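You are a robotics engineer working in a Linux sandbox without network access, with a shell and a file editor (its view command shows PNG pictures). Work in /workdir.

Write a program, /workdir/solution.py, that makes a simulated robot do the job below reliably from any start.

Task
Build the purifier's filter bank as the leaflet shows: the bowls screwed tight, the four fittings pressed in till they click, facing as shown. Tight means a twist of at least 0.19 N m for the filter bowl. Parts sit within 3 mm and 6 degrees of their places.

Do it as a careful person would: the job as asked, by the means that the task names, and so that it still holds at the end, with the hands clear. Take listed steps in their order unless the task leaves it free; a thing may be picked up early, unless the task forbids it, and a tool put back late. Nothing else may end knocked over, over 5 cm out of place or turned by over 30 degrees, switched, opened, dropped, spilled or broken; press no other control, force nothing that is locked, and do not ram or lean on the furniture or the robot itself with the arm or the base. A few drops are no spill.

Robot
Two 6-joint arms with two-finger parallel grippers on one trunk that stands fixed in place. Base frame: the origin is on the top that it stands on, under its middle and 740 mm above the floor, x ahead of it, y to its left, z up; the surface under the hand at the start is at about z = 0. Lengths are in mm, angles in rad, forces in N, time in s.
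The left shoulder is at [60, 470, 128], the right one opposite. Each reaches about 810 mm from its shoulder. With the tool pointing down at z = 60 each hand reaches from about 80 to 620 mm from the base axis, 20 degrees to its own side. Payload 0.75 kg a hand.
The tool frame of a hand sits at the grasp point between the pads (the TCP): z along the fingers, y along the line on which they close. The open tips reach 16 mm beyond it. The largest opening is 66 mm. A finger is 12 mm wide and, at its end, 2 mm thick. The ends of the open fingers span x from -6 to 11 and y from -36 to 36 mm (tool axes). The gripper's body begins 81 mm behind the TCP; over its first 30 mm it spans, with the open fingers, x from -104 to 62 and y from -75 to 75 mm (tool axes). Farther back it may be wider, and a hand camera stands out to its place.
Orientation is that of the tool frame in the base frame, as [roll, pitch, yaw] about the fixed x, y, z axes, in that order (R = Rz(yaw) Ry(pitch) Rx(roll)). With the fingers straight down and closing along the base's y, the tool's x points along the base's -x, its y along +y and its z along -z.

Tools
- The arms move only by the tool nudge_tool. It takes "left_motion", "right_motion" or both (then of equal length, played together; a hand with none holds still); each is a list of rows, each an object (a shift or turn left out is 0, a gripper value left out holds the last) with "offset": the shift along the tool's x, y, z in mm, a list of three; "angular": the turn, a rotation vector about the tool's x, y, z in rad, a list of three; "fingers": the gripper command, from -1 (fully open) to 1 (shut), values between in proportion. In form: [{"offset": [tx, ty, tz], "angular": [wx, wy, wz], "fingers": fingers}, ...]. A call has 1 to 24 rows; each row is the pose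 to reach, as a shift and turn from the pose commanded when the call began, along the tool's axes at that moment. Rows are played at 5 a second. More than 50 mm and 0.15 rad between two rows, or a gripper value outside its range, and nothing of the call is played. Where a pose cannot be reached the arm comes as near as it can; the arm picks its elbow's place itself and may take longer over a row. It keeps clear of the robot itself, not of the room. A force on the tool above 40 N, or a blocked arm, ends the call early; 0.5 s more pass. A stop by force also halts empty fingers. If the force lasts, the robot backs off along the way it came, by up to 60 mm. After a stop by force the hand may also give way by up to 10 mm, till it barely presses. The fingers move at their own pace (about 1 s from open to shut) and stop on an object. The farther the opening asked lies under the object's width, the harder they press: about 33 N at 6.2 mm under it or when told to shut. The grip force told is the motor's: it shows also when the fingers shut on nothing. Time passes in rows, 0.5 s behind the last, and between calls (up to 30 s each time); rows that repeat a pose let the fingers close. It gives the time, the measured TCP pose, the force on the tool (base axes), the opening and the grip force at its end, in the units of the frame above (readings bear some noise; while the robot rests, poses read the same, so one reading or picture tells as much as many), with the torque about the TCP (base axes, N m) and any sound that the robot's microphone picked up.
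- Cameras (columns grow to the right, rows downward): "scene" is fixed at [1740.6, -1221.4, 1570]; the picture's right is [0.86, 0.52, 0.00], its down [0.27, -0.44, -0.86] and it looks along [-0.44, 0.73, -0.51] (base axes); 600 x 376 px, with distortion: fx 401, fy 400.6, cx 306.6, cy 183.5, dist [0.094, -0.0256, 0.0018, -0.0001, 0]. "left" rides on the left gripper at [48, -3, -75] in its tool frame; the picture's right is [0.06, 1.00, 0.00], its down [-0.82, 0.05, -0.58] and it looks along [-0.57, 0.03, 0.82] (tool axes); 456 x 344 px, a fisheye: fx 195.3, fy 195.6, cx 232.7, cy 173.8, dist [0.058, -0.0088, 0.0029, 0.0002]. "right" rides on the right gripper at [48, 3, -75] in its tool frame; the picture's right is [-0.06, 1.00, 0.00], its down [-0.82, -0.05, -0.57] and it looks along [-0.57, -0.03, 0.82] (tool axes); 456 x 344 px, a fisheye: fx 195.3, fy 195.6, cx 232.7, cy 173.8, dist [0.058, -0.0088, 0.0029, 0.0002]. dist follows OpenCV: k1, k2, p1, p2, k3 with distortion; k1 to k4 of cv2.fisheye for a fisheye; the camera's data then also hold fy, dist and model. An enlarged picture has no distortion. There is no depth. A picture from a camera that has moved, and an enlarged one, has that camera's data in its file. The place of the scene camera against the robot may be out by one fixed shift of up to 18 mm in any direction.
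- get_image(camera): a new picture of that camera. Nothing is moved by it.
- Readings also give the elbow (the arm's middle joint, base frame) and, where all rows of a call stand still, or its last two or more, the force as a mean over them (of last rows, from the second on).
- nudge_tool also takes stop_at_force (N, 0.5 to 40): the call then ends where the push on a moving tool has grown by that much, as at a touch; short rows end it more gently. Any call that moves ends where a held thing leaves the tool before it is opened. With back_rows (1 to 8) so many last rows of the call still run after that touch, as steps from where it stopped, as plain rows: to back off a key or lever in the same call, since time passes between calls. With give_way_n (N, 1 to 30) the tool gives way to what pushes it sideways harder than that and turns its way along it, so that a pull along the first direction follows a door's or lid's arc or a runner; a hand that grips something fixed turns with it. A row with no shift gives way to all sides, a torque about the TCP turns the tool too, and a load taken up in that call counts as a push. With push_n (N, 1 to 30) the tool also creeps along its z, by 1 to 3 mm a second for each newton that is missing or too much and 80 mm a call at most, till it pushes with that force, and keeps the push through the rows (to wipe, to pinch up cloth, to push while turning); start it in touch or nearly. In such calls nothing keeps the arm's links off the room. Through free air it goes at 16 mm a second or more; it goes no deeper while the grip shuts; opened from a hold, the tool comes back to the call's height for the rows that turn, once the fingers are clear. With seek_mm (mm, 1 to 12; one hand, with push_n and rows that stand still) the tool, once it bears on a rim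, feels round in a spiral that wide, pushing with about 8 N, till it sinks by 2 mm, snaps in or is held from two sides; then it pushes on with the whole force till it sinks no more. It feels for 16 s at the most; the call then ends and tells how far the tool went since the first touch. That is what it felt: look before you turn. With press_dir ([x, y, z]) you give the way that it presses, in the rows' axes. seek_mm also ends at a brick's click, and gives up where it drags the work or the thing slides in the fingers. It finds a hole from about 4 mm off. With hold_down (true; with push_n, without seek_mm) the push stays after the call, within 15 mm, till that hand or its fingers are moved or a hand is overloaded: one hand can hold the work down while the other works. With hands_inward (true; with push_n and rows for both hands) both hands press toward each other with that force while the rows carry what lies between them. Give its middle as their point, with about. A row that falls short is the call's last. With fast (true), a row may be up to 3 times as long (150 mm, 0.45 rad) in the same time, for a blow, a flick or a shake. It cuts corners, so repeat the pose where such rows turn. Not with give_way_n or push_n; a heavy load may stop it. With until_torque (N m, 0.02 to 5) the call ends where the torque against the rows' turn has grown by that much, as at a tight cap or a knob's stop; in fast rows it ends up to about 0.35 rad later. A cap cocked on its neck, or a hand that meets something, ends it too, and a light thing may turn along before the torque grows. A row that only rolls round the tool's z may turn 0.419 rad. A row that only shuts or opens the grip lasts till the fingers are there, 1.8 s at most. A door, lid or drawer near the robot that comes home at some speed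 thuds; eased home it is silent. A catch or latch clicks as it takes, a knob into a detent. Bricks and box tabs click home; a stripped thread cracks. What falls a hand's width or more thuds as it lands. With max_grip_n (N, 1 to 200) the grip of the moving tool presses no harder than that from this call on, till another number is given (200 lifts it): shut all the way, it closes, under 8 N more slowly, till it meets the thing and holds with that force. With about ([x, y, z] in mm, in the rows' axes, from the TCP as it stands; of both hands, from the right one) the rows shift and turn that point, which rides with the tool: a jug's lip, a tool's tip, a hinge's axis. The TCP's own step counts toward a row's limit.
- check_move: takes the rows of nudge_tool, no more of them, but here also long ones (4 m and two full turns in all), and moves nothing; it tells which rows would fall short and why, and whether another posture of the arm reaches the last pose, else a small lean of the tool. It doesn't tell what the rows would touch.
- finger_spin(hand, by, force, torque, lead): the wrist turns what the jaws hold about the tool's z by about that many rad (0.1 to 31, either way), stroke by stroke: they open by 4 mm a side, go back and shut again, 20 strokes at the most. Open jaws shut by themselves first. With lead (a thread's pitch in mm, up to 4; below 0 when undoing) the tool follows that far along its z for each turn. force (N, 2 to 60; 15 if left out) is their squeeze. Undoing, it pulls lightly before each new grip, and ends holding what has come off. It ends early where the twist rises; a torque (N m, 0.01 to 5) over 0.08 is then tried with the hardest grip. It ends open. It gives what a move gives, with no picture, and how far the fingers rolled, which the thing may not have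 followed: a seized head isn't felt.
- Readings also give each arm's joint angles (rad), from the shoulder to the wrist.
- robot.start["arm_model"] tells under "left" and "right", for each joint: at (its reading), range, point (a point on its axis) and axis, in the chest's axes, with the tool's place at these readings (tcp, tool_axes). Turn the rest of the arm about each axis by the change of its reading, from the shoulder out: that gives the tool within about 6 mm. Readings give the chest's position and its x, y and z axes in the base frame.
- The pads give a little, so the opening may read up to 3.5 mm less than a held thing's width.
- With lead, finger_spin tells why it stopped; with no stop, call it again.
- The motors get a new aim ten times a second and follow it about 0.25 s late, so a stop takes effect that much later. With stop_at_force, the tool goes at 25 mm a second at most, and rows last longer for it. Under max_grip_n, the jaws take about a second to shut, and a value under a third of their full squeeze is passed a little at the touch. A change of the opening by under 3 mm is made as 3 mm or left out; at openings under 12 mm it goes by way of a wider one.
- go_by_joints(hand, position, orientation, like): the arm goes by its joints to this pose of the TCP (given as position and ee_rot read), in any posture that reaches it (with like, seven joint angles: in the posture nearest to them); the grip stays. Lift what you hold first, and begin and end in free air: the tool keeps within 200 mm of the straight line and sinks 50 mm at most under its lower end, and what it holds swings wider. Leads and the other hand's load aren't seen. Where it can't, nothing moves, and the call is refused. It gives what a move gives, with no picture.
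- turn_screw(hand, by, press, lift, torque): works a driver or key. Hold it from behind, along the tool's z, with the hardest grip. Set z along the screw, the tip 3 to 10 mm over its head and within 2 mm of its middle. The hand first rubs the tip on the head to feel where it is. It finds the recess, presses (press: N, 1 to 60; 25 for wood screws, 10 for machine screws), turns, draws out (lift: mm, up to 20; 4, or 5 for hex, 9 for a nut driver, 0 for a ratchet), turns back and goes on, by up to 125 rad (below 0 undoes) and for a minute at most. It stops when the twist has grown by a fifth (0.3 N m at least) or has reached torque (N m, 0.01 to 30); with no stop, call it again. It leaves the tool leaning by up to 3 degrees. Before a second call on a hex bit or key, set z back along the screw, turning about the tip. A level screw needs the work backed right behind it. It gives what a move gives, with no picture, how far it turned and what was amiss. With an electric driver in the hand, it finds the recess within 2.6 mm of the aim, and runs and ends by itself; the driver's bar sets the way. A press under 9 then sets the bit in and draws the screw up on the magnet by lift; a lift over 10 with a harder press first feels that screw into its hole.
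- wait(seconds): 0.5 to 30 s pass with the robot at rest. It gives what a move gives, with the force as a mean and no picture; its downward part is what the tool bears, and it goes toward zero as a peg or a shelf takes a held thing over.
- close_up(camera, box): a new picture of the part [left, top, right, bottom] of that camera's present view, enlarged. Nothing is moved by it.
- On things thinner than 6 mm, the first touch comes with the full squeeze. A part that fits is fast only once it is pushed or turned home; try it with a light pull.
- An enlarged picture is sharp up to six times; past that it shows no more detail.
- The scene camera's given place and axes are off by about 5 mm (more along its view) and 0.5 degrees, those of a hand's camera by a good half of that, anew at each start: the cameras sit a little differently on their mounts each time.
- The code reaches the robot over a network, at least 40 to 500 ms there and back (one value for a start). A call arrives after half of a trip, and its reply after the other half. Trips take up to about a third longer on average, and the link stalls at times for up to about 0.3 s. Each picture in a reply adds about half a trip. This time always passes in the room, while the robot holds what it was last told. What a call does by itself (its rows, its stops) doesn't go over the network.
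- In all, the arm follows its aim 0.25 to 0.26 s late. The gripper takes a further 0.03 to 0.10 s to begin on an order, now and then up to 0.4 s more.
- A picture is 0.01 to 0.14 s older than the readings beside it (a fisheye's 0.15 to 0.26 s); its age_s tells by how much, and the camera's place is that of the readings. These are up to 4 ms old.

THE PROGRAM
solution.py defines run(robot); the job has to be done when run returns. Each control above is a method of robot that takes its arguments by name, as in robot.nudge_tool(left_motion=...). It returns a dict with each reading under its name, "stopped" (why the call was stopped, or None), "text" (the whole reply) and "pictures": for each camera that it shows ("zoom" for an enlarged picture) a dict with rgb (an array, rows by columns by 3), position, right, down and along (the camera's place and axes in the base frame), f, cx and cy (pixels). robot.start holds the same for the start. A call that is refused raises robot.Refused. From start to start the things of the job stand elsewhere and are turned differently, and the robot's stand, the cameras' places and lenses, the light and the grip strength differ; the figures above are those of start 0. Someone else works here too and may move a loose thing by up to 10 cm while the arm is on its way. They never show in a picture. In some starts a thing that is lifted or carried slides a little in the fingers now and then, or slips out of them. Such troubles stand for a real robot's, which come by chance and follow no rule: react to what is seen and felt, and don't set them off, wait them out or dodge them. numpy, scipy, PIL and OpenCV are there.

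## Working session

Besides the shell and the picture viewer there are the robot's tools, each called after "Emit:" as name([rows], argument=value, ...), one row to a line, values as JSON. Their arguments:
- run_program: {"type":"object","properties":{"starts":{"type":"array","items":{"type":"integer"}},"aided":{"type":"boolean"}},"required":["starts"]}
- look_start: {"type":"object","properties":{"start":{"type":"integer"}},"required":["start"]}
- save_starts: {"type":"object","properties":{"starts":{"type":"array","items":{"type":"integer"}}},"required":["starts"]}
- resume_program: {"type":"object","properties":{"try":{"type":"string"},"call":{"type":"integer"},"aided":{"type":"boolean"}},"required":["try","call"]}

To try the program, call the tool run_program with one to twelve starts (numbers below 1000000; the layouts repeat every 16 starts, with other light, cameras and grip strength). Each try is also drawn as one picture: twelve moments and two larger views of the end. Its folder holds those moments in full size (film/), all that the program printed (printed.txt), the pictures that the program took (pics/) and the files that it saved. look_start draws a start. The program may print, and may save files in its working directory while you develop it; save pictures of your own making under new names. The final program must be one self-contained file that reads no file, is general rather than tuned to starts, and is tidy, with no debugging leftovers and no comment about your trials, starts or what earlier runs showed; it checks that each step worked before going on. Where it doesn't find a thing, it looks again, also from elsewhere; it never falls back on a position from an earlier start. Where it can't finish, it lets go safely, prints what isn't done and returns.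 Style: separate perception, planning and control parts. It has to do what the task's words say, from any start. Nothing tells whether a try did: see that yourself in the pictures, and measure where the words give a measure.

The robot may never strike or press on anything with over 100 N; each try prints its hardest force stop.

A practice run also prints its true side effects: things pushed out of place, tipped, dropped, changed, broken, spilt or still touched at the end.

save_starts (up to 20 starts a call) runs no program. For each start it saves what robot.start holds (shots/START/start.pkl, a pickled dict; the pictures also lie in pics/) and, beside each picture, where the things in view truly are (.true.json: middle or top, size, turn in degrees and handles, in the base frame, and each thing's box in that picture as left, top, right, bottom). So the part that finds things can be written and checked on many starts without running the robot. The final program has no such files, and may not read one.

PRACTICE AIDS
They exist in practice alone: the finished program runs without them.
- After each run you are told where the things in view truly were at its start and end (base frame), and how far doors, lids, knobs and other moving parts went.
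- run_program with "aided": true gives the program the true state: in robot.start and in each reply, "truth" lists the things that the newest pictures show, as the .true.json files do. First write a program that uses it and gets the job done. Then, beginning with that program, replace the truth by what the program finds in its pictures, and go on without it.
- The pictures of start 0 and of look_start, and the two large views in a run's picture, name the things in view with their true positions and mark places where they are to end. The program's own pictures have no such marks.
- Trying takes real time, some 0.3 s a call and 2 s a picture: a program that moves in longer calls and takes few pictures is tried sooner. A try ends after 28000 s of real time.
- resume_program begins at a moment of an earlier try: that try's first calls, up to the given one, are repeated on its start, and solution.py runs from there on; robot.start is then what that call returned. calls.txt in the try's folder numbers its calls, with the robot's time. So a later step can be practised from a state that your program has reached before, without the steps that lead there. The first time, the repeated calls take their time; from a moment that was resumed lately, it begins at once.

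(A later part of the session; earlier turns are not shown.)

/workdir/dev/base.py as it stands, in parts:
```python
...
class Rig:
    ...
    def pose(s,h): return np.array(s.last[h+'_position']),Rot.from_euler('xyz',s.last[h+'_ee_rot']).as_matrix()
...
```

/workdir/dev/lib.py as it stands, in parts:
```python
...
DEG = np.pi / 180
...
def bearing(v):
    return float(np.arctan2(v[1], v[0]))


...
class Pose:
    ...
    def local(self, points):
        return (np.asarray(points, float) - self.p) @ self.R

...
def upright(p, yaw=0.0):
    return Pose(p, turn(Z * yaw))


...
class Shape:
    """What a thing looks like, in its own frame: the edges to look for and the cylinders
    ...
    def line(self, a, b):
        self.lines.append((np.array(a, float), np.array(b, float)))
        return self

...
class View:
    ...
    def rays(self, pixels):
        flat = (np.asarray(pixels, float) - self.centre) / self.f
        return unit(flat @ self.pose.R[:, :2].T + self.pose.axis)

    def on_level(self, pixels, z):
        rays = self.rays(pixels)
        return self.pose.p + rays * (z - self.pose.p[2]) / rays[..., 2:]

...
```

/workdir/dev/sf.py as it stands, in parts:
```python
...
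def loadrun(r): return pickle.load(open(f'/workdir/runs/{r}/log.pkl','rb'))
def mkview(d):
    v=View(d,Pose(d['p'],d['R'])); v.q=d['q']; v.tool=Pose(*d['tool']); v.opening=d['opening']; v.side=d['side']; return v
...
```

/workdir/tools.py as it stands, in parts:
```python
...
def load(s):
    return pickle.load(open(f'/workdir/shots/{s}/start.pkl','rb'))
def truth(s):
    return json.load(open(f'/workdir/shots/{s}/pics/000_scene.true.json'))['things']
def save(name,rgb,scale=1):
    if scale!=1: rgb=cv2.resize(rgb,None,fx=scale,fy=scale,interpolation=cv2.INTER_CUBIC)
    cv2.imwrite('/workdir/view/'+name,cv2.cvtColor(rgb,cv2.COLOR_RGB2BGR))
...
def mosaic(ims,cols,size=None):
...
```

```bash
cd /workdir && cat src/50_control.py dev/c1.py dev/c2.py dev/recorder.py build.py tools.py
```

```text
# ======================================================================================
# Control
# ======================================================================================

FULL_OPENING = 66.0


class Trouble(Exception):
    """A step did not work out."""


class Stopped(Trouble):
    """A move was cut short."""


class Link:
    """The calls to the robot, and its latest readings."""

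    def __init__(self, robot):
        self.robot, self.readings = robot, robot.start

    def call(self, name, **arguments):
        try:
            reply = getattr(self.robot, name)(**arguments)
        except self.robot.Refused as refusal:
            raise Trouble(f"the robot refused {name}: {refusal}") from None
        if "left_position" in reply:
            self.readings = reply
        return reply

    def close_up(self, camera, pose, points, border):
        """An enlarged picture that takes in these points and some pixels round them."""
        lens = self.robot.start["pictures"][camera]
        size = np.array(lens["rgb"].shape[1::-1])
        pixels = np.clip(lens_pixels(lens, pose, points), 0, size)
        low, high = pixels.min(0) - border, pixels.max(0) + border
        grow = np.maximum(76 - (high - low), 0) / 2
        box = np.r_[np.maximum(low - grow, 0), np.minimum(high + grow, size)]
        return self.call("close_up", camera=camera, box=[int(round(b)) for b in box])["pictures"]["zoom"]


class Arm:
    """Moves one hand along true poses.

    A soft joint rests off its aim by a sag that wanders slowly, and trails it by a friction
    band in the way that it moves. Both are added to the aims, and the sag is learnt anew after
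    each move through free air."""

    SAG = np.array([0.0, 0.022, 0.007, 0.0, 0.001, 0.0])
    BAND = np.array([0.002, 0.019, 0.005, 0.0015, 0.003, 0.002])
    STIFFNESS = np.array([170.0, 190.0, 150.0, 40.0, 45.0, 15.0])
    ROW_MM, ROW_RAD, ROWS_A_CALL = 46.0, 0.14, 24

    def __init__(self, link, side):
        self.link, self.side = link, side
        start = link.robot.start
        self.kinematics = Kinematics(np.add(start["chest position"], start["arm_model"][side]["point"][1]))
        self.model = ArmModel(self.kinematics, self.read_pose().inverse() @ camera_pose(start["pictures"][side]))
        self.sag = self.SAG.copy()
        self.commanded = self.read_pose()

    # -- readings ------------------------------------------------------------------------

    def reading(self, name):
        return self.link.readings[f"{self.side}_{name}"]

    def read_pose(self):
        return Pose(self.reading("position"), Rotation.from_euler("xyz", self.reading("ee_rot")).as_matrix())

    @property
    def q(self):
        return self.kinematics.inverse(self.read_pose())

    @property
    def tool(self):
        return self.model.tool(self.q)

    @property
    def opening(self):
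        return self.reading("grip_width")

    def look(self, points, border=12):
        """A close view of some points from this hand's camera."""
        picture = self.link.close_up(self.side, self.tool @ self.model.mount, np.atleast_2d(points), border)
        q = self.model.readings_of(picture)
        view = View(picture, self.model.tool(q) @ self.model.mount)
        view.q, view.tool = q, self.model.tool(q)
        for side in (-1, 1):
            sections = [finger_section(z + 1.5, self.opening, side, 1.5) for z in FINGER[:-1, 0]]
            for pair in zip(sections, sections[1:]):
                view.cover(view.tool.at(np.vstack(pair)))
        return view

    # -- moves ---------------------------------------------------------------------------

    def travel(self, tool):
        """Goes to a pose by the joints, which also makes the commanded pose known."""
        self.commanded = self.kinematics.forward(self.model.readings(tool) - self.sag)
        self.link.call("go_by_joints", hand=self.side, position=self.commanded.p.tolist(),
                       orientation=Rotation.from_matrix(self.commanded.R).as_euler("xyz").tolist())

    def send(self, poses, opening=None, **options):
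        """Sends commanded poses as rows."""
        fingers = {} if opening is None else {"fingers": float(np.clip(1 - 2 * opening / FULL_OPENING, -1, 1))}
        for first in range(0, len(poses), self.ROWS_A_CALL):
            batch = poses[first:first + self.ROWS_A_CALL]
            steps = [self.commanded.inverse() @ pose for pose in batch]
            rows = [{"offset": s.p.tolist(), "angular": turn_vector(s.R).tolist(), **fingers} for s in steps]
            reply = self.link.call("nudge_tool", **{f"{self.side}_motion": rows}, **options)
            self.commanded = batch[-1]
            if reply["stopped"]:
                raise Stopped(reply["stopped"])

    def play(self, aims, opening=None, **options):
        """Sends joint aims, in rows that are short enough."""
        poses, last = [], self.commanded
        for aim in aims:
            pose = self.kinematics.forward(aim)
            twist = last.twist_to(pose)
            count = int(max(np.linalg.norm(twist[:3]) / self.ROW_MM, np.linalg.norm(twist[3:]) / self.ROW_RAD)) + 1
            poses += [last.twisted(twist * (i + 1) / count) for i in range(count)]
            last = pose
        self.send(poses, opening, **options)

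    def follow(self, path, rest=1, opening=None, free=True):
        """Goes through joint readings, one a row."""
        aims, anchor, way = [], self.q, np.zeros(6)
        for q in path:
            moving = np.abs(q - anchor) > 0.0012
            way = np.where(moving, np.sign(q - anchor), way)
            anchor = np.where(moving, q, anchor)
            aims.append(q - self.sag + way * self.BAND)
        self.play(aims + aims[-1:] * rest, opening)
        if free:
            self.sag = self.SAG + np.clip(self.sag + 0.6 * (self.q - path[-1]) - self.SAG, -0.012, 0.012)

    def move(self, *poses, speed=150.0, **options):
        """Takes the tool along straight lines through these poses."""
        path, last = [], self.tool
        for pose in poses:
            twist = last.twist_to(pose)
            count = int(max(np.linalg.norm(twist[:3]), 300 * np.linalg.norm(twist[3:])) / (0.2 * speed)) + 1
            path += [self.model.readings(last.twisted(twist * (i + 1) / count)) for i in range(count)]
            last = pose
        self.follow(path, **options)

    def settle(self, tool, point, tolerance, tries=3):
        """Corrects the hand till a point that it carries lies near enough to where this pose puts it."""
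        for _ in range(tries):
            error = self.tool.at(tool.local(point)) - point
            if np.linalg.norm(error) < tolerance:
                return
            self.move(tool)

    def give(self, q, point, force):
        """How far the joints' aims must lie beyond their readings for a point of the hand to press."""
        return self.kinematics.jacobian(q, point)[:3].T @ force / 1000 / self.STIFFNESS

    def grip(self, opening, rows=1, **options):
        self.send([self.commanded] * rows, opening, **options)
def aimed(arm,target,heading,lean,roll,dist):
    while True:
        R=tool_axes(bearing(target-arm.kinematics.shoulder)+heading,lean)@turn(Z*roll)
        t=Pose(target-R[:,2]*dist,R)
        if arm.kinematics.stretch(t)<580 or lean>1.1: return t
        lean+=0.03
def calib(link,L,R):
    S=[]; head=None
    for arm,sg in ((L,1),(R,-1)):
        arm.travel(Pose([350,sg*430,300],tool_axes(0,0.1)))
    for arm,sg in ((L,1),(R,-1)):
        t=np.array([460,0,40.]) if head is None else head.at([0,0,40])
        for i,(hd,lean,roll,dist) in enumerate([(.5,.15,.2,230),(.7,.55,0,190),(0,.75,.6,190),(-.3,.3,-.3,130),(-.1,.1,.9,130),(.6,.3,-.6,130)]):
            arm.move(aimed(arm,t,sg*hd,lean,-sg*roll,dist),rest=2)
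            hp=head or upright([460,0,0])
            v=arm.look(hp.at([[x,y,40] for x in (-55,60) for y in (-135,135)]),45 if i==0 else 15)
            res=None
            if i>=2:
                b=Body(HEAD,head,spread_of(4,4,4,.02,.02,.02)); f=fit_body(v,b,(),(14,10,6,4,3))
                if f.share>0.55: res=b,f
            if res is None: res=find_head(v); say('search')
            if res is None or res[1].share<0.5: say('not found'); continue
            b,f=res
            S.append(Sighting.of(arm.model,v.q,v,b,f))
            head,mis=calibrate([L.model,R.model],S,head or upright(b.pose.p*[1,1,0],b.pose.yaw)); t=head.at([0,0,40])
            say(arm.side,i,'q',v.q,f.count,round(f.share,2),'seen',b.pose.p,'head',head.p,round(head.yaw/DEG,2),np.array(mis))
        arm.move(Pose([350,sg*330,280],tool_axes(-sg*.4,0.2)))
    for a in (L,R): say(a.side,a.model.errors[:8]/DEG,a.model.errors[8:11],a.model.errors[11:]/DEG)
    return head
def corners(body,grow=2):
    P=np.vstack([np.array([a,b]) for a,b,r in body.shape.solids]); r=max(r for a,b,r in body.shape.solids)+grow
    return body.pose.at(np.vstack([P+d*r for d in (X,-X,Y,-Y)]+[P+Z*4,P-Z*4]))
def near(link,name,p):
    r=link.readings if 'truth' in link.readings else link.robot.start
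    c=[t for t in tr(r,name)] or tr(link.robot.start,name)
    t=min(c,key=lambda t:np.linalg.norm(np.array(t['centre'][:2])-p[:2])); return t
def show(link,cam,name):
    r=link.call('get_image',camera=cam)
    say('TRUTH',[(t['name'],t['centre'],t['yaw'],t['tilt'],t['foot_top_z']) for t in r['truth'] if name in t['name'] and abs(t['centre'][1]+30)<170])
def tool_at(point,heading,lean,pad):
    R=tool_axes(heading,lean); return Pose(point-R@[2,0,pad],R)
def pick(arm,kind,p,gz,pad,lean,heading=None,yaw=0,others=(),force=None,width=None):
    b=Body(kind.shape,upright(p,yaw),spread_of(4,4,1.5,0,0,.1 if kind in(INLET,OUTLET,GAUGE) else 0))
    hd=bearing(b.pose.p-arm.kinematics.shoulder) if heading is None else heading
    g=lambda: tool_at(b.pose.at([0,0,gz]),hd,lean,pad)
    pre=g().shifted(Z*(kind.height-gz+30))
    op=min(66,(width or 2*kind.radius)+16)
    up=arm.tool.shifted(Z*max(0,200-arm.tool.p[2]))
    arm.move(up,pre.shifted(Z*max(0,190-pre.p[2])),pre,rest=2,opening=op)
    v=arm.look(corners(b),14); f=fit_body(v,b,[Body(HOLDER,b.pose)] if p[2]>5 else (),(24,16,10,6,4,3,3)); say(kind.name,'seen',b.pose.p,round(b.pose.yaw/DEG,1),f.count,round(f.share,2))
    arm.move(g().shifted(Z*max(12,kind.height-gz+8)),speed=80); arm.move(g().shifted(Z*3),speed=50); arm.settle(g(),g().p,1.2)
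    say('at grasp',g().twist_to(arm.tool)[:3])
    arm.grip(0,rows=4,**({'max_grip_n':force} if force else {})); say('gripped',arm.opening,arm.reading('finger_force'),g().twist_to(arm.tool)[:3])
    hold=arm.tool.inverse()@b.pose; hold.p[1]-=(hold.at([0,0,gz]))[1]
    return hold
def see(arm,kind,hold,head,seat,others=()):
    b=Body(kind.shape,arm.tool@hold)
    v=arm.look(np.vstack([corners(b),head.at(seat+[[35,0,10],[-35,0,10],[0,35,10],[0,-35,10]])]),10)
    b=Body(kind.shape,v.tool@hold); b.spread=spread_about(v.tool,b.pose.p,2,.7,2,.02,.05,.03)
    f=fit_body(v,b,(),(14,10,6,4,3,3))
    h=Body(HEAD,head,spread_of(3,3,.7,.003,.003,.015)); fh=fit_body(v,h,[b]+list(others),(14,10,6,4,3,3))
    new=v.tool.inverse()@b.pose
    say('in hand',hold.twist_to(new)*[1,1,1,57,57,57],f.count,round(f.share,2),'head',head.twist_to(h.pose)*[1,1,1,57,57,57],fh.count,round(fh.share,2))
    return new,h.pose,v
def put(arm,kind,hold,head,xy,z_entry,z_end,heading,others=(),high=150,yaw=None,forces=(4,8,14),tube=None):
    def goal(h,hold,z):
        part=h@upright([*xy,z],yaw or 0)
        t=part@hold.inverse()
        if yaw is None: t=t.turned_about(part.p,part.axis*wrap(heading-bearing(np.cross(t.R[:,1],Z))))
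        return t
    now=arm.tool; part=now@hold
    arm.move(now.shifted(Z*20),speed=50,free=False)
    arm.move(now.shifted(Z*(high-part.p[2])),goal(head,hold,max(high,z_entry+20)),rest=1)
    arm.move(goal(head,hold,z_entry+14),speed=90,rest=2)
    hold,h,v=see(arm,kind,hold,head,np.array([*xy,30.]),others)
    if tube is not None:
        tb=Body(TUBE.shape,h@upright([*xy,24])); tb.spread=spread_about(tb.pose,tb.pose.p,.3,.3,1.5,.015,.015,0)
        f=fit_body(v,tb,[Body(kind.shape,v.tool@hold)]+[o for o in others if o is not tube],(10,6,4,3)); d=h.local(tb.pose.at([0,0,96])); say('tube top',d-[*xy,0],f.count,round(f.share,2)); xy=d[:2]
    def rep(tag):
        p=h.inverse()@arm.tool@hold
        say(tag,'foot',p.p-[*xy,0],'tilt',p.axis[:2]*57,'F',arm.reading('wrist_force'),'op',arm.opening)
        return p.p[2]
    for attempt in range(4):
        for dz in (8,4,3):
            arm.move(goal(h,hold,z_entry+dz),speed=40); rep('hover')
        arm.move(goal(h,hold,z_entry-6),speed=25,free=False)
        if rep('try')<z_entry-2.5: break
    z=z_entry-6
    while z>z_end:
        z=max(z_end,z-20); arm.move(goal(h,hold,z),speed=40,free=False); rep('down')
    for F in forces:
        q=arm.model.readings(goal(h,hold,rep('before')))
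        u=q-arm.sag+arm.give(q,(arm.tool@hold).p,-Z*F); u[1]+=arm.BAND[1]
        arm.play([u]*4); rep(f'press {F}')
    return h,hold
def release(arm,op,back=40):
    arm.move(arm.tool,free=False)
    arm.grip(op,rows=2); t=arm.tool
    arm.move(t.shifted(Z*back),speed=60)
import pickle, time, traceback
np.set_printoptions(suppress=True,linewidth=200,precision=2)
LOG=[]; OUT=open('out.txt','w'); ARMS=[]; VIEWS=[]; T0=time.time()
def say(*a):
    print(f'[{len(LOG)}]',*a,file=OUT,flush=True)
_call=Link.call
def _logged(self,name,**k):
    t=time.time(); r=_call(self,name,**k)
    LOG.append((name,k,{a:b for a,b in r.items() if a!='pictures'},{a.side:(a.commanded.p,a.commanded.R) for a in ARMS},time.time()-t))
    if r.get('stopped'): say('STOPPED',name,r['stopped'])
    extra=[l for l in r['text'].split('\n') if not l.startswith(('time','left_','right_','chest','left joints','right joints','taken')) and 'times; it has' not in l]
    if extra: say('TEXT',extra)
    return r
Link.call=_logged
_init=Arm.__init__
def _init2(self,*a,**k): _init(self,*a,**k); ARMS.append(self)
Arm.__init__=_init2
_look=Arm.look
def _look2(self,*a,**k):
    v=_look(self,*a,**k)
    VIEWS.append(dict(call=len(LOG),side=self.side,rgb=v.rgb.astype(np.uint8),f=v.f,cx=v.centre[0],cy=v.centre[1],p=v.pose.p,R=v.pose.R,q=v.q,tool=(self.model.tool(v.q).p,self.model.tool(v.q).R),opening=self.opening,truth=LOG[-1][2].get('truth')))
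    v.index=len(VIEWS)-1
    return v
Arm.look=_look2
def dump():
    pickle.dump(dict(log=LOG,views=VIEWS,errors={a.side:a.model.errors for a in ARMS},mounts={a.side:(a.model.nominal_mount.p,a.model.nominal_mount.R) for a in ARMS}),open('log.pkl','wb'))
    say('real time',round(time.time()-T0),'cpu',round(time.process_time()),'pictures',len(VIEWS))
def tr(r,name): return [t for t in r['truth'] if t['name']==name]
def recorded(f):
    def g(robot):
        try: f(robot)
        except Exception: say(traceback.format_exc()); print('EXCEPTION')
        dump()
    return g
"""build.py [experiment.py]: joins src/*.py into solution.py; an experiment is appended with the recorder."""
import sys,glob
parts=[open(f).read().strip('\n') for f in sorted(glob.glob('/workdir/src/*.py'))]
text='\n\n\n'.join(parts)+'\n'
open('/workdir/dev/lib.py','w').write(text)
if len(sys.argv)>1:
    text+='\n\n'+open('/workdir/dev/recorder.py').read()+'\n\n'+open(sys.argv[1]).read()
open('/workdir/solution.py','w').write(text)
compile(text,'solution.py','exec')
import pickle, json, numpy as np, cv2
def load(s):
    return pickle.load(open(f'/workdir/shots/{s}/start.pkl','rb'))
def truth(s):
    return json.load(open(f'/workdir/shots/{s}/pics/000_scene.true.json'))['things']
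def save(name,rgb,scale=1):
    if scale!=1: rgb=cv2.resize(rgb,None,fx=scale,fy=scale,interpolation=cv2.INTER_CUBIC)
    cv2.imwrite('/workdir/view/'+name,cv2.cvtColor(rgb,cv2.COLOR_RGB2BGR))
def proj(c,P):
    P=np.atleast_2d(np.asarray(P,float))-c['position']
    x,y,z=P@c['right'],P@c['down'],P@c['along']
    m=c.get('model'); fy=c.get('fy',c['f'])
    if m=='fisheye':
        r=np.hypot(x,y)+1e-12; t=np.arctan2(r,z); k=c['dist']
        td=t*(1+k[0]*t**2+k[1]*t**4+k[2]*t**6+k[3]*t**8)
        return np.c_[c['cx']+c['f']*td*x/r,c['cy']+fy*td*y/r]
    x,y=x/z,y/z
    if m=='radial':
        k1,k2,p1,p2,k3=c['dist']; r2=x*x+y*y; s=1+k1*r2+k2*r2**2+k3*r2**3
        x,y=x*s+2*p1*x*y+p2*(r2+2*x*x),y*s+p1*(r2+2*y*y)+2*p2*x*y
    return np.c_[c['cx']+c['f']*x,c['cy']+fy*y]
def mosaic(ims,cols,size=None):
    if size: ims=[cv2.resize(i,size,interpolation=cv2.INTER_AREA if i.shape[1]>size[0] else cv2.INTER_CUBIC) for i in ims]
    h=max(i.shape[0] for i in ims); w=max(i.shape[1] for i in ims)
    rows=(len(ims)+cols-1)//cols
    out=np.zeros((rows*h,cols*w,3),np.uint8)
    for k,i in enumerate(ims):
        out[k//cols*h:k//cols*h+i.shape[0],k%cols*w:k%cols*w+i.shape[1]]=i
    return out
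```

```bash
cd /workdir && cat dev/e7.py dev/sf.py dev/showv.py; ls runs; ls runs/012_start0; python3 -c "
import pickle
t=pickle.load(open('runs/012_start0/truth.pkl','rb'))
for x in t[0]: print(x)
" | cut -c1-420
```

```text
def aimed(arm,target,heading,lean,roll,dist):
    while True:
        R=tool_axes(bearing(target-arm.kinematics.shoulder)+heading,lean)@turn(Z*roll)
        t=Pose(target-R[:,2]*dist,R)
        if arm.kinematics.stretch(t)<580 or lean>1.1: return t
        lean+=0.03
def calib(link,L,R):
    S=[]; head=None
    for arm,sg in ((L,1),(R,-1)):
        arm.travel(Pose([350,sg*430,300],tool_axes(0,0.1)))
    for arm,sg in ((L,1),(R,-1)):
        t=np.array([460,0,40.]) if head is None else head.at([0,0,40])
        for i,(hd,lean,roll,dist) in enumerate([(.5,.15,.2,230),(.7,.55,0,190),(0,.75,.6,190),(-.3,.3,-.3,130),(-.1,.1,.9,130),(.6,.3,-.6,130)]):
            arm.move(aimed(arm,t,sg*hd,lean,-sg*roll,dist),rest=2)
            hp=head or upright([460,0,0])
            v=arm.look(hp.at([[x,y,40] for x in (-55,60) for y in (-135,135)]),45 if i==0 else 15)
            res=None
            if i>=2:
                b=Body(HEAD,head,spread_of(4,4,4,.02,.02,.02)); f=fit_body(v,b,(),(14,10,6,4,3))
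                if f.share>0.55: res=b,f
            if res is None: res=find_head(v); say('search')
            if res is None or res[1].share<0.5: say('not found'); continue
            b,f=res
            S.append(Sighting.of(arm.model,v.q,v,b,f))
            head,mis=calibrate([L.model,R.model],S,head or upright(b.pose.p*[1,1,0],b.pose.yaw)); t=head.at([0,0,40])
            say(arm.side,i,'q',v.q,f.count,round(f.share,2),'seen',b.pose.p,'head',head.p,round(head.yaw/DEG,2),np.array(mis))
        arm.move(Pose([350,sg*330,280],tool_axes(-sg*.4,0.2)))
    for a in (L,R): say(a.side,a.model.errors[:8]/DEG,a.model.errors[8:11],a.model.errors[11:]/DEG)
    return head
def wide(arm):
    pic=arm.link.call('close_up',camera=arm.side,box=[112,4,352,204])['pictures']['zoom']
    arm.link.close_up=lambda *a: pic
    try: return arm.look(np.zeros(3))
    finally: del arm.link.close_up
@recorded
def run(robot):
    link=Link(robot); L=Arm(link,'left'); R=Arm(link,'right')
    head=calib(link,L,R)
    pickle.dump((robot.start['truth'],head.p,head.R),open('truth.pkl','wb'))
    sc=robot.start['pictures']['scene']
    pic=link.close_up('scene',camera_pose(sc),np.array([[x,y,z] for x in (60,650) for y in (-330,330) for z in (0,280)]),3)
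    pickle.dump(pic,open('scene.pkl','wb'))
    for arm,sg in ((L,1),(R,-1)):
        arm.move(Pose([420,sg*330,300],tool_axes(-sg*1.9,.55)),speed=230,rest=2); wide(arm); arm.look(np.array([[x,y,z] for x,z in ((350,0),(260,0),(100,265),(200,265)) for y in (-250,250)]),3)
        for x,y in ((400,260),(560,260),(560,450),(400,470)):
            arm.move(aimed(arm,np.array([x,sg*y,0.]),0,.2,0,290),speed=230,rest=2); wide(arm)
        r=link.call('get_image',camera=arm.side); pickle.dump(r['truth'],open(f'truth_{arm.side}.pkl','wb'))
    if abs(tr(robot.start,'filter head')[0]['centre'][1]+38)<1:
        a=Pose([430,40,270],tool_axes(-90*DEG,50*DEG)); b=Pose([430,-40,270],tool_axes(90*DEG,40*DEG))
        L.travel(a.shifted(-60*a.axis)); R.travel(b.shifted(-60*b.axis)); L.move(a,opening=16); R.move(b,opening=16)
        for y in (10,20,30,40,50,60,70,80,100):
            s=R.commanded.inverse()@R.commanded.shifted(Y*y)
            r=link.call('check_move',right_motion=[{'offset':s.p.tolist()}]); say(y,r['text'])
        for y in (-20,0,5,10):
            R.move(b.shifted(Y*(y+40))); say(y,R.tool.p,L.tool.p,R.read_pose().p,L.read_pose().p,R.reading('wrist_force')); wide(R)
"""offline shape fitting"""
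import sys,pickle,cv2,numpy as np
sys.path[:0]=['/workdir','/workdir/dev']
from lib import *
from tools import save,mosaic
np.set_printoptions(suppress=True,linewidth=200,precision=2)
def loadrun(r): return pickle.load(open(f'/workdir/runs/{r}/log.pkl','rb'))
def mkview(d):
    v=View(d,Pose(d['p'],d['R'])); v.q=d['q']; v.tool=Pose(*d['tool']); v.opening=d['opening']; v.side=d['side']; return v
def overlay(v,bodies,sc=2,spacing=5,col=(255,0,255),others=None,img=None):
    im=cv2.resize(v.rgb.astype(np.uint8),None,fx=sc,fy=sc,interpolation=cv2.INTER_CUBIC) if img is None else img
    for b in bodies:
        p,t=visible_edges(v,b,bodies if others is None else others,spacing)
        for u in v.pixels(p): cv2.circle(im,tuple(np.round((u+.5)*sc-.5).astype(int)),1,col,-1)
    return im
def shapefit(views,make,params,free,reaches=(14,10,6,4,3,3),sig=0.5):
    """make(params)->(Shape,Pose). free: names. each view gets a small camera shift."""
    params=dict(params); base=[v.pose for v in views]; off=np.zeros((len(views),3))
    def pts(par,k,o,step):
        s,pose=make(par); v=views[k]; eye=pose.local(base[k].p+o)
        return s,pose,eye
    for reach in reaches:
        J=[];r=[];F=[]
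        for k,v in enumerate(views):
            v.pose=base[k].shifted(off[k])
            s,pose=make(params); eye=pose.local(v.pose.p)
            step=4*np.linalg.norm(pose.p-v.pose.p)/v.f
            P,T=s.edges(eye,step); keep=~s.hides(P,eye,-0.25); W=pose.at(P); keep&=v.shows(v.pixels(W))
            N=edge_normals(v,W,T@pose.R.T); px=v.pixels(W)
            o,found=nearest_edges(v,px,N,reach)
            cols=[]
            for n in free:
                for h in (1e-3,-1e-3,1e-5):
                    s2,p2=make({**params,n:params[n]+h}); P2,_=s2.edges(p2.local(v.pose.p),step)
                    if len(P2)==len(P): break
                cols.append(((v.pixels(p2.at(P2))-px)*N).sum(1)/h)
            for kk in range(len(views)):
                for a in np.eye(3):
                    cols.append(((v.pixels(W-a*1e-3)-px)*N).sum(1)/1e-3*(kk==k))
            J.append(np.array(cols).T[keep]); r.append(o[keep]); F.append(found[keep])
        J=np.vstack(J); r=np.concatenate(r); F=np.concatenate(F)
        prior=np.r_[[1/3.**2]*len(free),[1/sig**2]*off.size]; cur=np.r_[np.zeros(len(free)),off.ravel()]
        dx=np.zeros(J.shape[1])
        for sc in np.geomspace(reach/2,max(.5,reach/8),8):
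            w=F/(1+((r-J@dx)/sc)**2)
            H=J.T@(w[:,None]*J)+np.diag(prior); dx=np.linalg.solve(H,J.T@(w*r)-prior*cur)
        for n,d in zip(free,dx): params[n]+=d
        off+=dx[len(free):].reshape(-1,3)
    sd=np.sqrt(np.diag(np.linalg.inv(H)))
    for k,v in enumerate(views): v.pose=base[k].shifted(off[k])
    print(' '.join(f'{n}={params[n]:.2f}({s:.2f})' for n,s in zip(free,sd)),'share',round(float((F&(abs(r-J@dx)<1)).mean()),2),'off',off.ravel())
    return params
def tri(views,pix):
    A=np.zeros((3,3));b=np.zeros(3)
    for v,u in zip(views,pix):
        d=v.rays(np.array(u,float)); M=np.eye(3)-np.outer(d,d); A+=M; b+=M@v.pose.p
    p=np.linalg.solve(A,b); return p
"""showv.py run cols scale i j k... : mosaic of logged views -> view/a.png"""
import sys,pickle,cv2,numpy as np
sys.path.insert(0,'/workdir')
from tools import *
d=pickle.load(open(f'/workdir/runs/{sys.argv[1]}/log.pkl','rb')); cols=int(sys.argv[2]); sc=float(sys.argv[3]); ims=[]
idx=[]
for a in sys.argv[4:]:
    if ':' in a: s,e=a.split(':'); idx+=list(range(int(s),min(int(e or 9999),len(d['views']))))
    else: idx.append(int(a))
for k in idx:
    v=d['views'][k]; i=v['rgb'].copy()
    if sc!=1: i=cv2.resize(i,None,fx=sc,fy=sc,interpolation=cv2.INTER_AREA if sc<1 else cv2.INTER_CUBIC)
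    cv2.putText(i,f"{k} {v['side'][0]} c{v['call']}",(3,14),0,0.5,(255,0,255),1); ims.append(i)
save('a.png',mosaic(ims,cols))
002_start1
003_start0
004_start0
005_start0
006_start0
006_start2
007_start0
008_start0
009_start0
009_start7
010_start0
011_start0
011_start14
011_start4
012_start0
012_start1
012_start11
012_start13
012_start14
012_start15
012_start2
012_start3
012_start5
012_start6
012_start7
012_start9
calls.txt
film
film.png
log.pkl
out.txt
pics
printed.txt
scene.pkl
solution.py
truth.pkl
truth_left.pkl
truth_right.pkl
{'name': 'filter head', 'centre': [419.0, -38.0, 24.0], 'size': [300.0, 132.0, 47.0], 'yaw': 91.0, 'tilt': 0, 'foot_top_z': [0.0, 47.0]}
{'name': 'core tube', 'centre': [366.0, 185.0, 52.0], 'size': [18.0, 18.0, 96.0], 'yaw': 92.0, 'tilt': 0, 'foot_top_z': [4.0, 100.0]}
{'name': 'rubber seal', 'centre': [446.0, 188.0, 9.0], 'size': [32.0, 32.0, 9.0], 'yaw': 92.0, 'tilt': 0, 'foot_top_z': [4.0, 13.0]}
{'name': 'sediment cartridge', 'centre': [472.0, -255.0, 44.0], 'size': [38.0, 38.0, 79.0], 'yaw': 90.0, 'tilt': 0, 'foot_top_z': [4.0, 83.0]}
{'name': 'end cap', 'centre': [550.0, -415.0, 11.0], 'size': [34.0, 34.0, 14.0], 'yaw': 90.0, 'tilt': 0, 'foot_top_z': [4.0, 18.0]}
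{'name': 'core tube', 'centre': [363.0, 265.0, 52.0], 'size': [18.0, 18.0, 96.0], 'yaw': 92.0, 'tilt': 0, 'foot_top_z': [4.0, 100.0]}
{'name': 'rubber seal', 'centre': [443.0, 268.0, 9.0], 'size': [32.0, 32.0, 9.0], 'yaw': 92.0, 'tilt': 0, 'foot_top_z': [4.0, 13.0]}
{'name': 'carbon cartridge', 'centre': [472.0, -415.0, 44.0], 'size': [38.0, 38.0, 79.0], 'yaw': 90.0, 'tilt': 0, 'foot_top_z': [4.0, 83.0]}
{'name': 'end cap', 'centre': [550.0, -335.0, 11.0], 'size': [34.0, 34.0, 14.0], 'yaw': 90.0, 'tilt': 0, 'foot_top_z': [4.0, 18.0]}
{'name': 'core tube', 'centre': [361.0, 345.0, 52.0], 'size': [18.0, 18.0, 96.0], 'yaw': 92.0, 'tilt': 0, 'foot_top_z': [4.0, 100.0]}
{'name': 'rubber seal', 'centre': [441.0, 348.0, 9.0], 'size': [32.0, 32.0, 9.0], 'yaw': 92.0, 'tilt': 0, 'foot_top_z': [4.0, 13.0]}
{'name': 'mineral cartridge', 'centre': [472.0, -335.0, 44.0], 'size': [38.0, 38.0, 79.0], 'yaw': 90.0, 'tilt': 0, 'foot_top_z': [4.0, 83.0]}
{'name': 'end cap', 'centre': [550.0, -255.0, 11.0], 'size': [34.0, 34.0, 14.0], 'yaw': 90.0, 'tilt': 0, 'foot_top_z': [4.0, 18.0]}
{'name': 'filter bowl', 'centre': [398.0, -527.0, 28.0], 'size': [58.0, 58.0, 112.0], 'yaw': 58.0, 'tilt': 91, 'foot_top_z': [-2.0, 58.0]}
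{'name': 'filter bowl', 'centre': [385.0, -335.0, 60.0], 'size': [58.0, 58.0, 112.0], 'yaw': 90.0, 'tilt': 0, 'foot_top_z': [4.0, 116.0]}
{'name': 'filter bowl', 'centre': [385.0, -255.0, 60.0], 'size': [58.0, 58.0, 112.0], 'yaw': 90.0, 'tilt': 0, 'foot_top_z': [4.0, 116.0]}
```

View /workdir/start0/pics/000_scene.png

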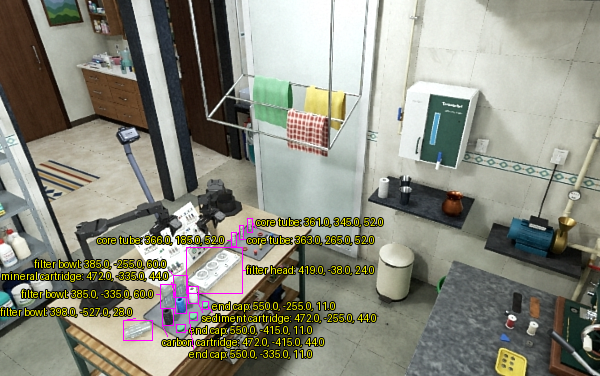

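```bash
cd /workdir && python3 dev/showv.py 012_start0 4 1 12:24 && python3 -c "
import cv2; print(cv2.imread('view/a.png').shape)"
```

```text
(1368, 1824, 3)
```

View /workdir/view/a.png

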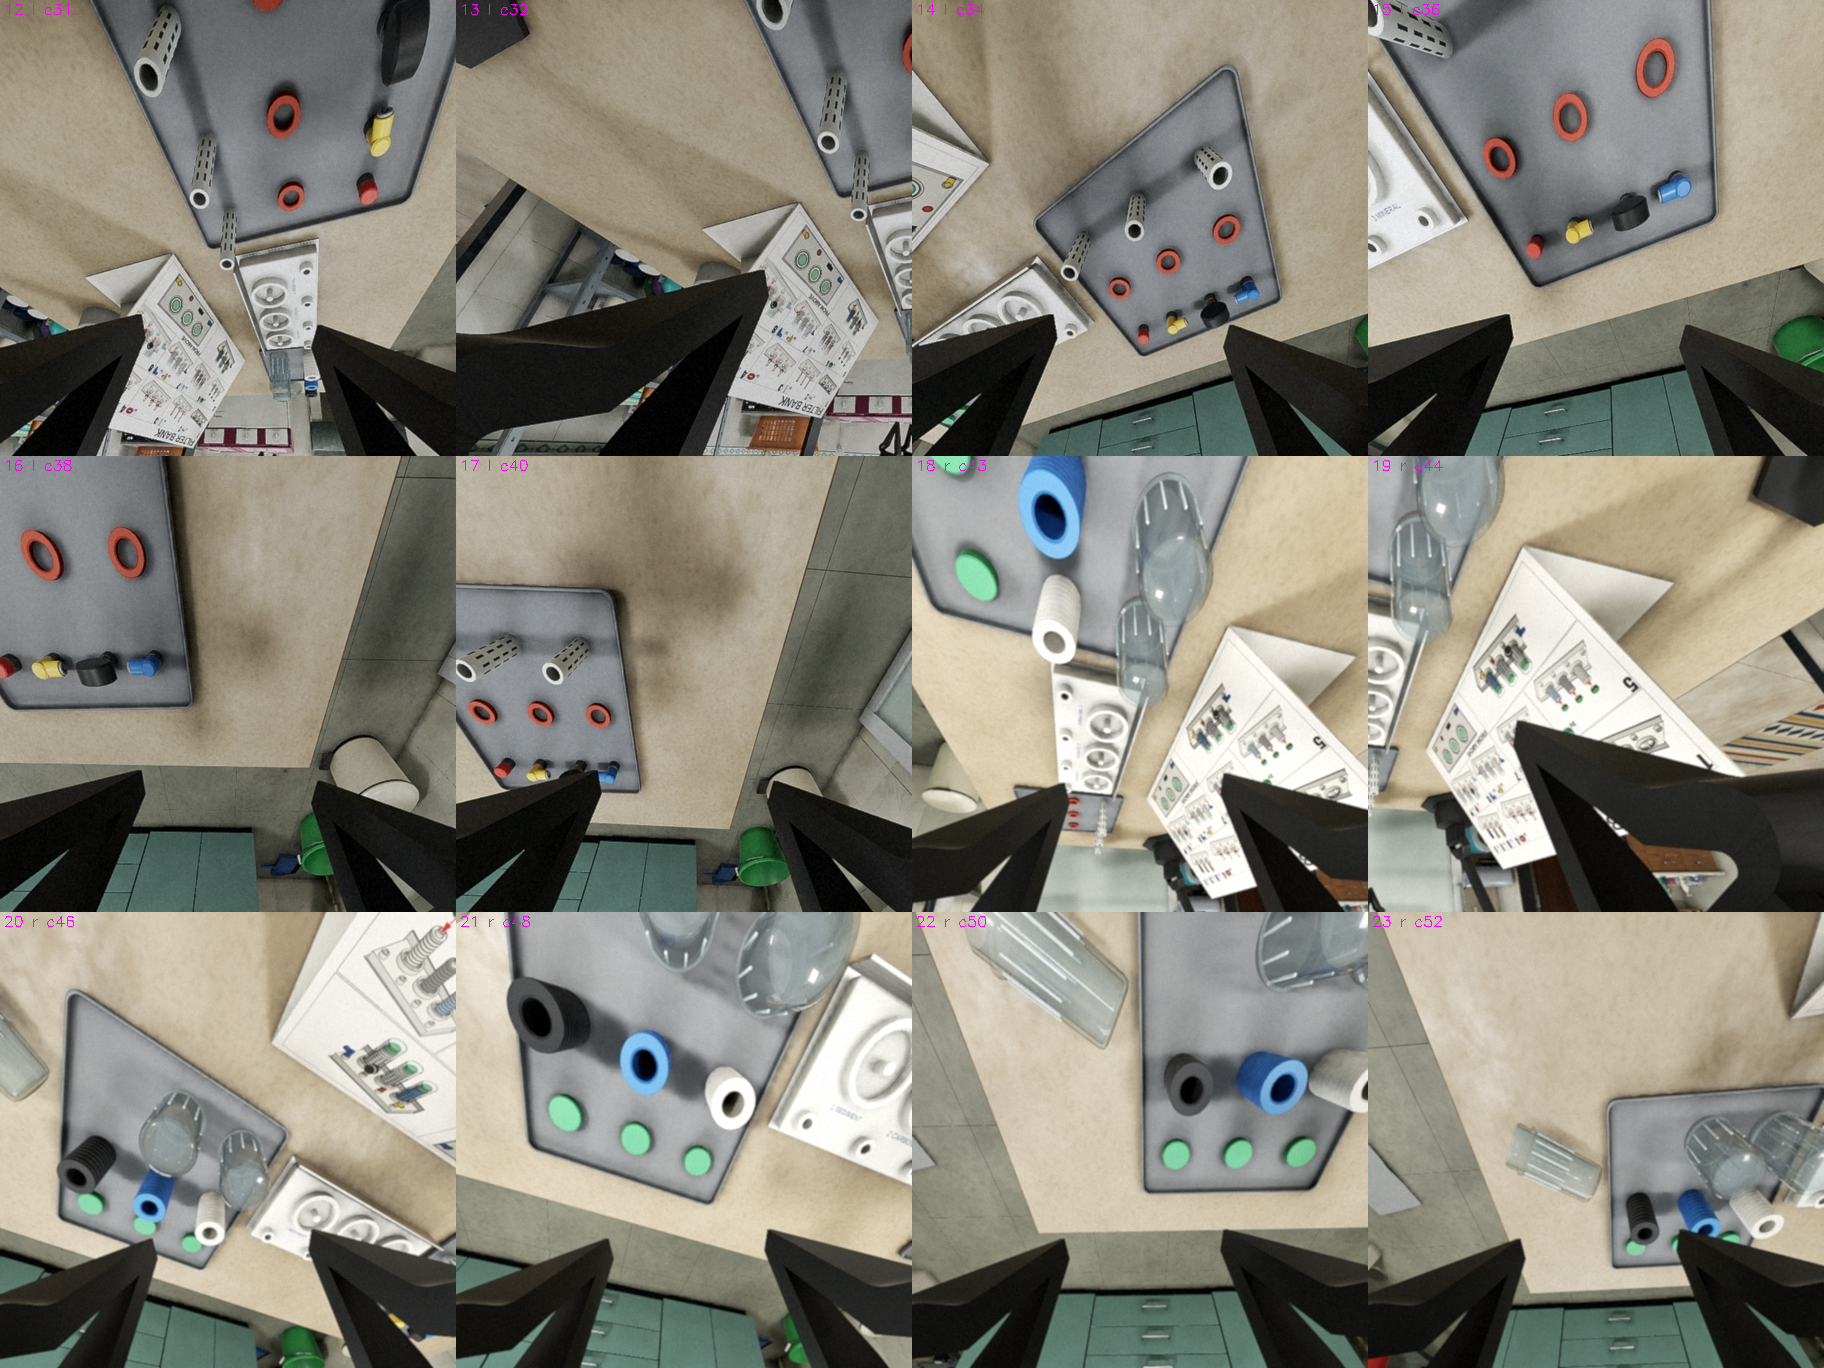

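```bash
cd /workdir && cat > dev/t19.py <<'EOF'
from sf import *
d=loadrun('012_start0'); V=[mkview(x) for x in d['views']]
P={12:dict(near=(175,255),back=(85,276),far=(244,358)),13:dict(near=(344,204),back=(247,230),far=(423,318),top=(369,418)),
18:dict(near=(318,172),back=(443,202),far=(236,344),top=(291,442)),19:dict(near=(156,92),back=(304,128),far=(59,296),top=(137,412))}
for k,p in P.items():
    print(k,{n:V[k].on_level(np.array(u,float),0) for n,u in p.items() if n!='top'})
def make(p):
    w,D,H,T=p['w'],p['D'],p['H'],p['T']
    s=Shape().line((0,-w,1),(0,w,1))
    for y in (-w,w): s.line((0,y,1),(-T,y,H))
    s.line((-T,-w,H),(-T,w,H))
    s.line((-D,-w,1),(-D+40,w*0-w,1+40*H/(D-T))); s.line((-D,w,1),(-D+40,w,1+40*H/(D-T)))
    return s,upright([p['x'],p['y'],0],p['yaw']/200)
a,b=V[13].on_level(np.array(P[13]['near'],float),0),V[19].on_level(np.array(P[19]['near'],float),0)
c=(a+b)/2; yaw=bearing(a-b)-np.pi/2; fr=upright(c,yaw); print(c,yaw/DEG,np.linalg.norm(a-b))
for k,sg in ((13,-1),(18,1),(19,1)):
    r=V[k].rays(np.array(P[k]['top'],float))@fr.R; o=fr.local(V[k].pose.p); print(k,o+r*(sg*np.linalg.norm(a-b)/2-o[1])/r[1], fr.local(V[k].on_level(np.array(P[k]['back'],float),0)))
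import glob
ims=[]
for s in (0,1,2,3,5,6,7,9,11,13,14,15):
    pic=pickle.load(open(f'/workdir/runs/012_start{s}/scene.pkl','rb')); ims.append(pic['rgb'])
save('a.png',mosaic(ims,4,(450,283)))
EOF
cd dev && python3 t19.py
```

```text
12 {'near': array([256.77, 137.2 ,   0.  ]), 'back': array([ 64.66, 131.22,   0.  ]), 'far': array([ 284.28, -270.67,    0.  ])}
13 {'near': array([255.38, 138.61,   0.  ]), 'back': array([ 62.4 , 126.37,   0.  ]), 'far': array([ 288.86, -269.4 ,    0.  ])}
18 {'near': array([ 277.71, -268.35,    0.  ]), 'back': array([  84.63, -281.34,    0.  ]), 'far': array([246.49, 165.02,   0.  ])}
19 {'near': array([ 278.8 , -268.76,    0.  ]), 'back': array([  85.73, -281.37,    0.  ]), 'far': array([248.37, 163.64,   0.  ])}
[267.09 -65.07   0.  ] 3.290953135314181 408.0513644746374
13 [-125.8  -204.03  269.  ] [-193.36  202.88    0.  ]
18 [-120.11  204.03  269.13] [-194.57 -205.44    0.  ]
19 [-147.12  204.03  268.73] [-193.48 -205.53    0.  ]
```

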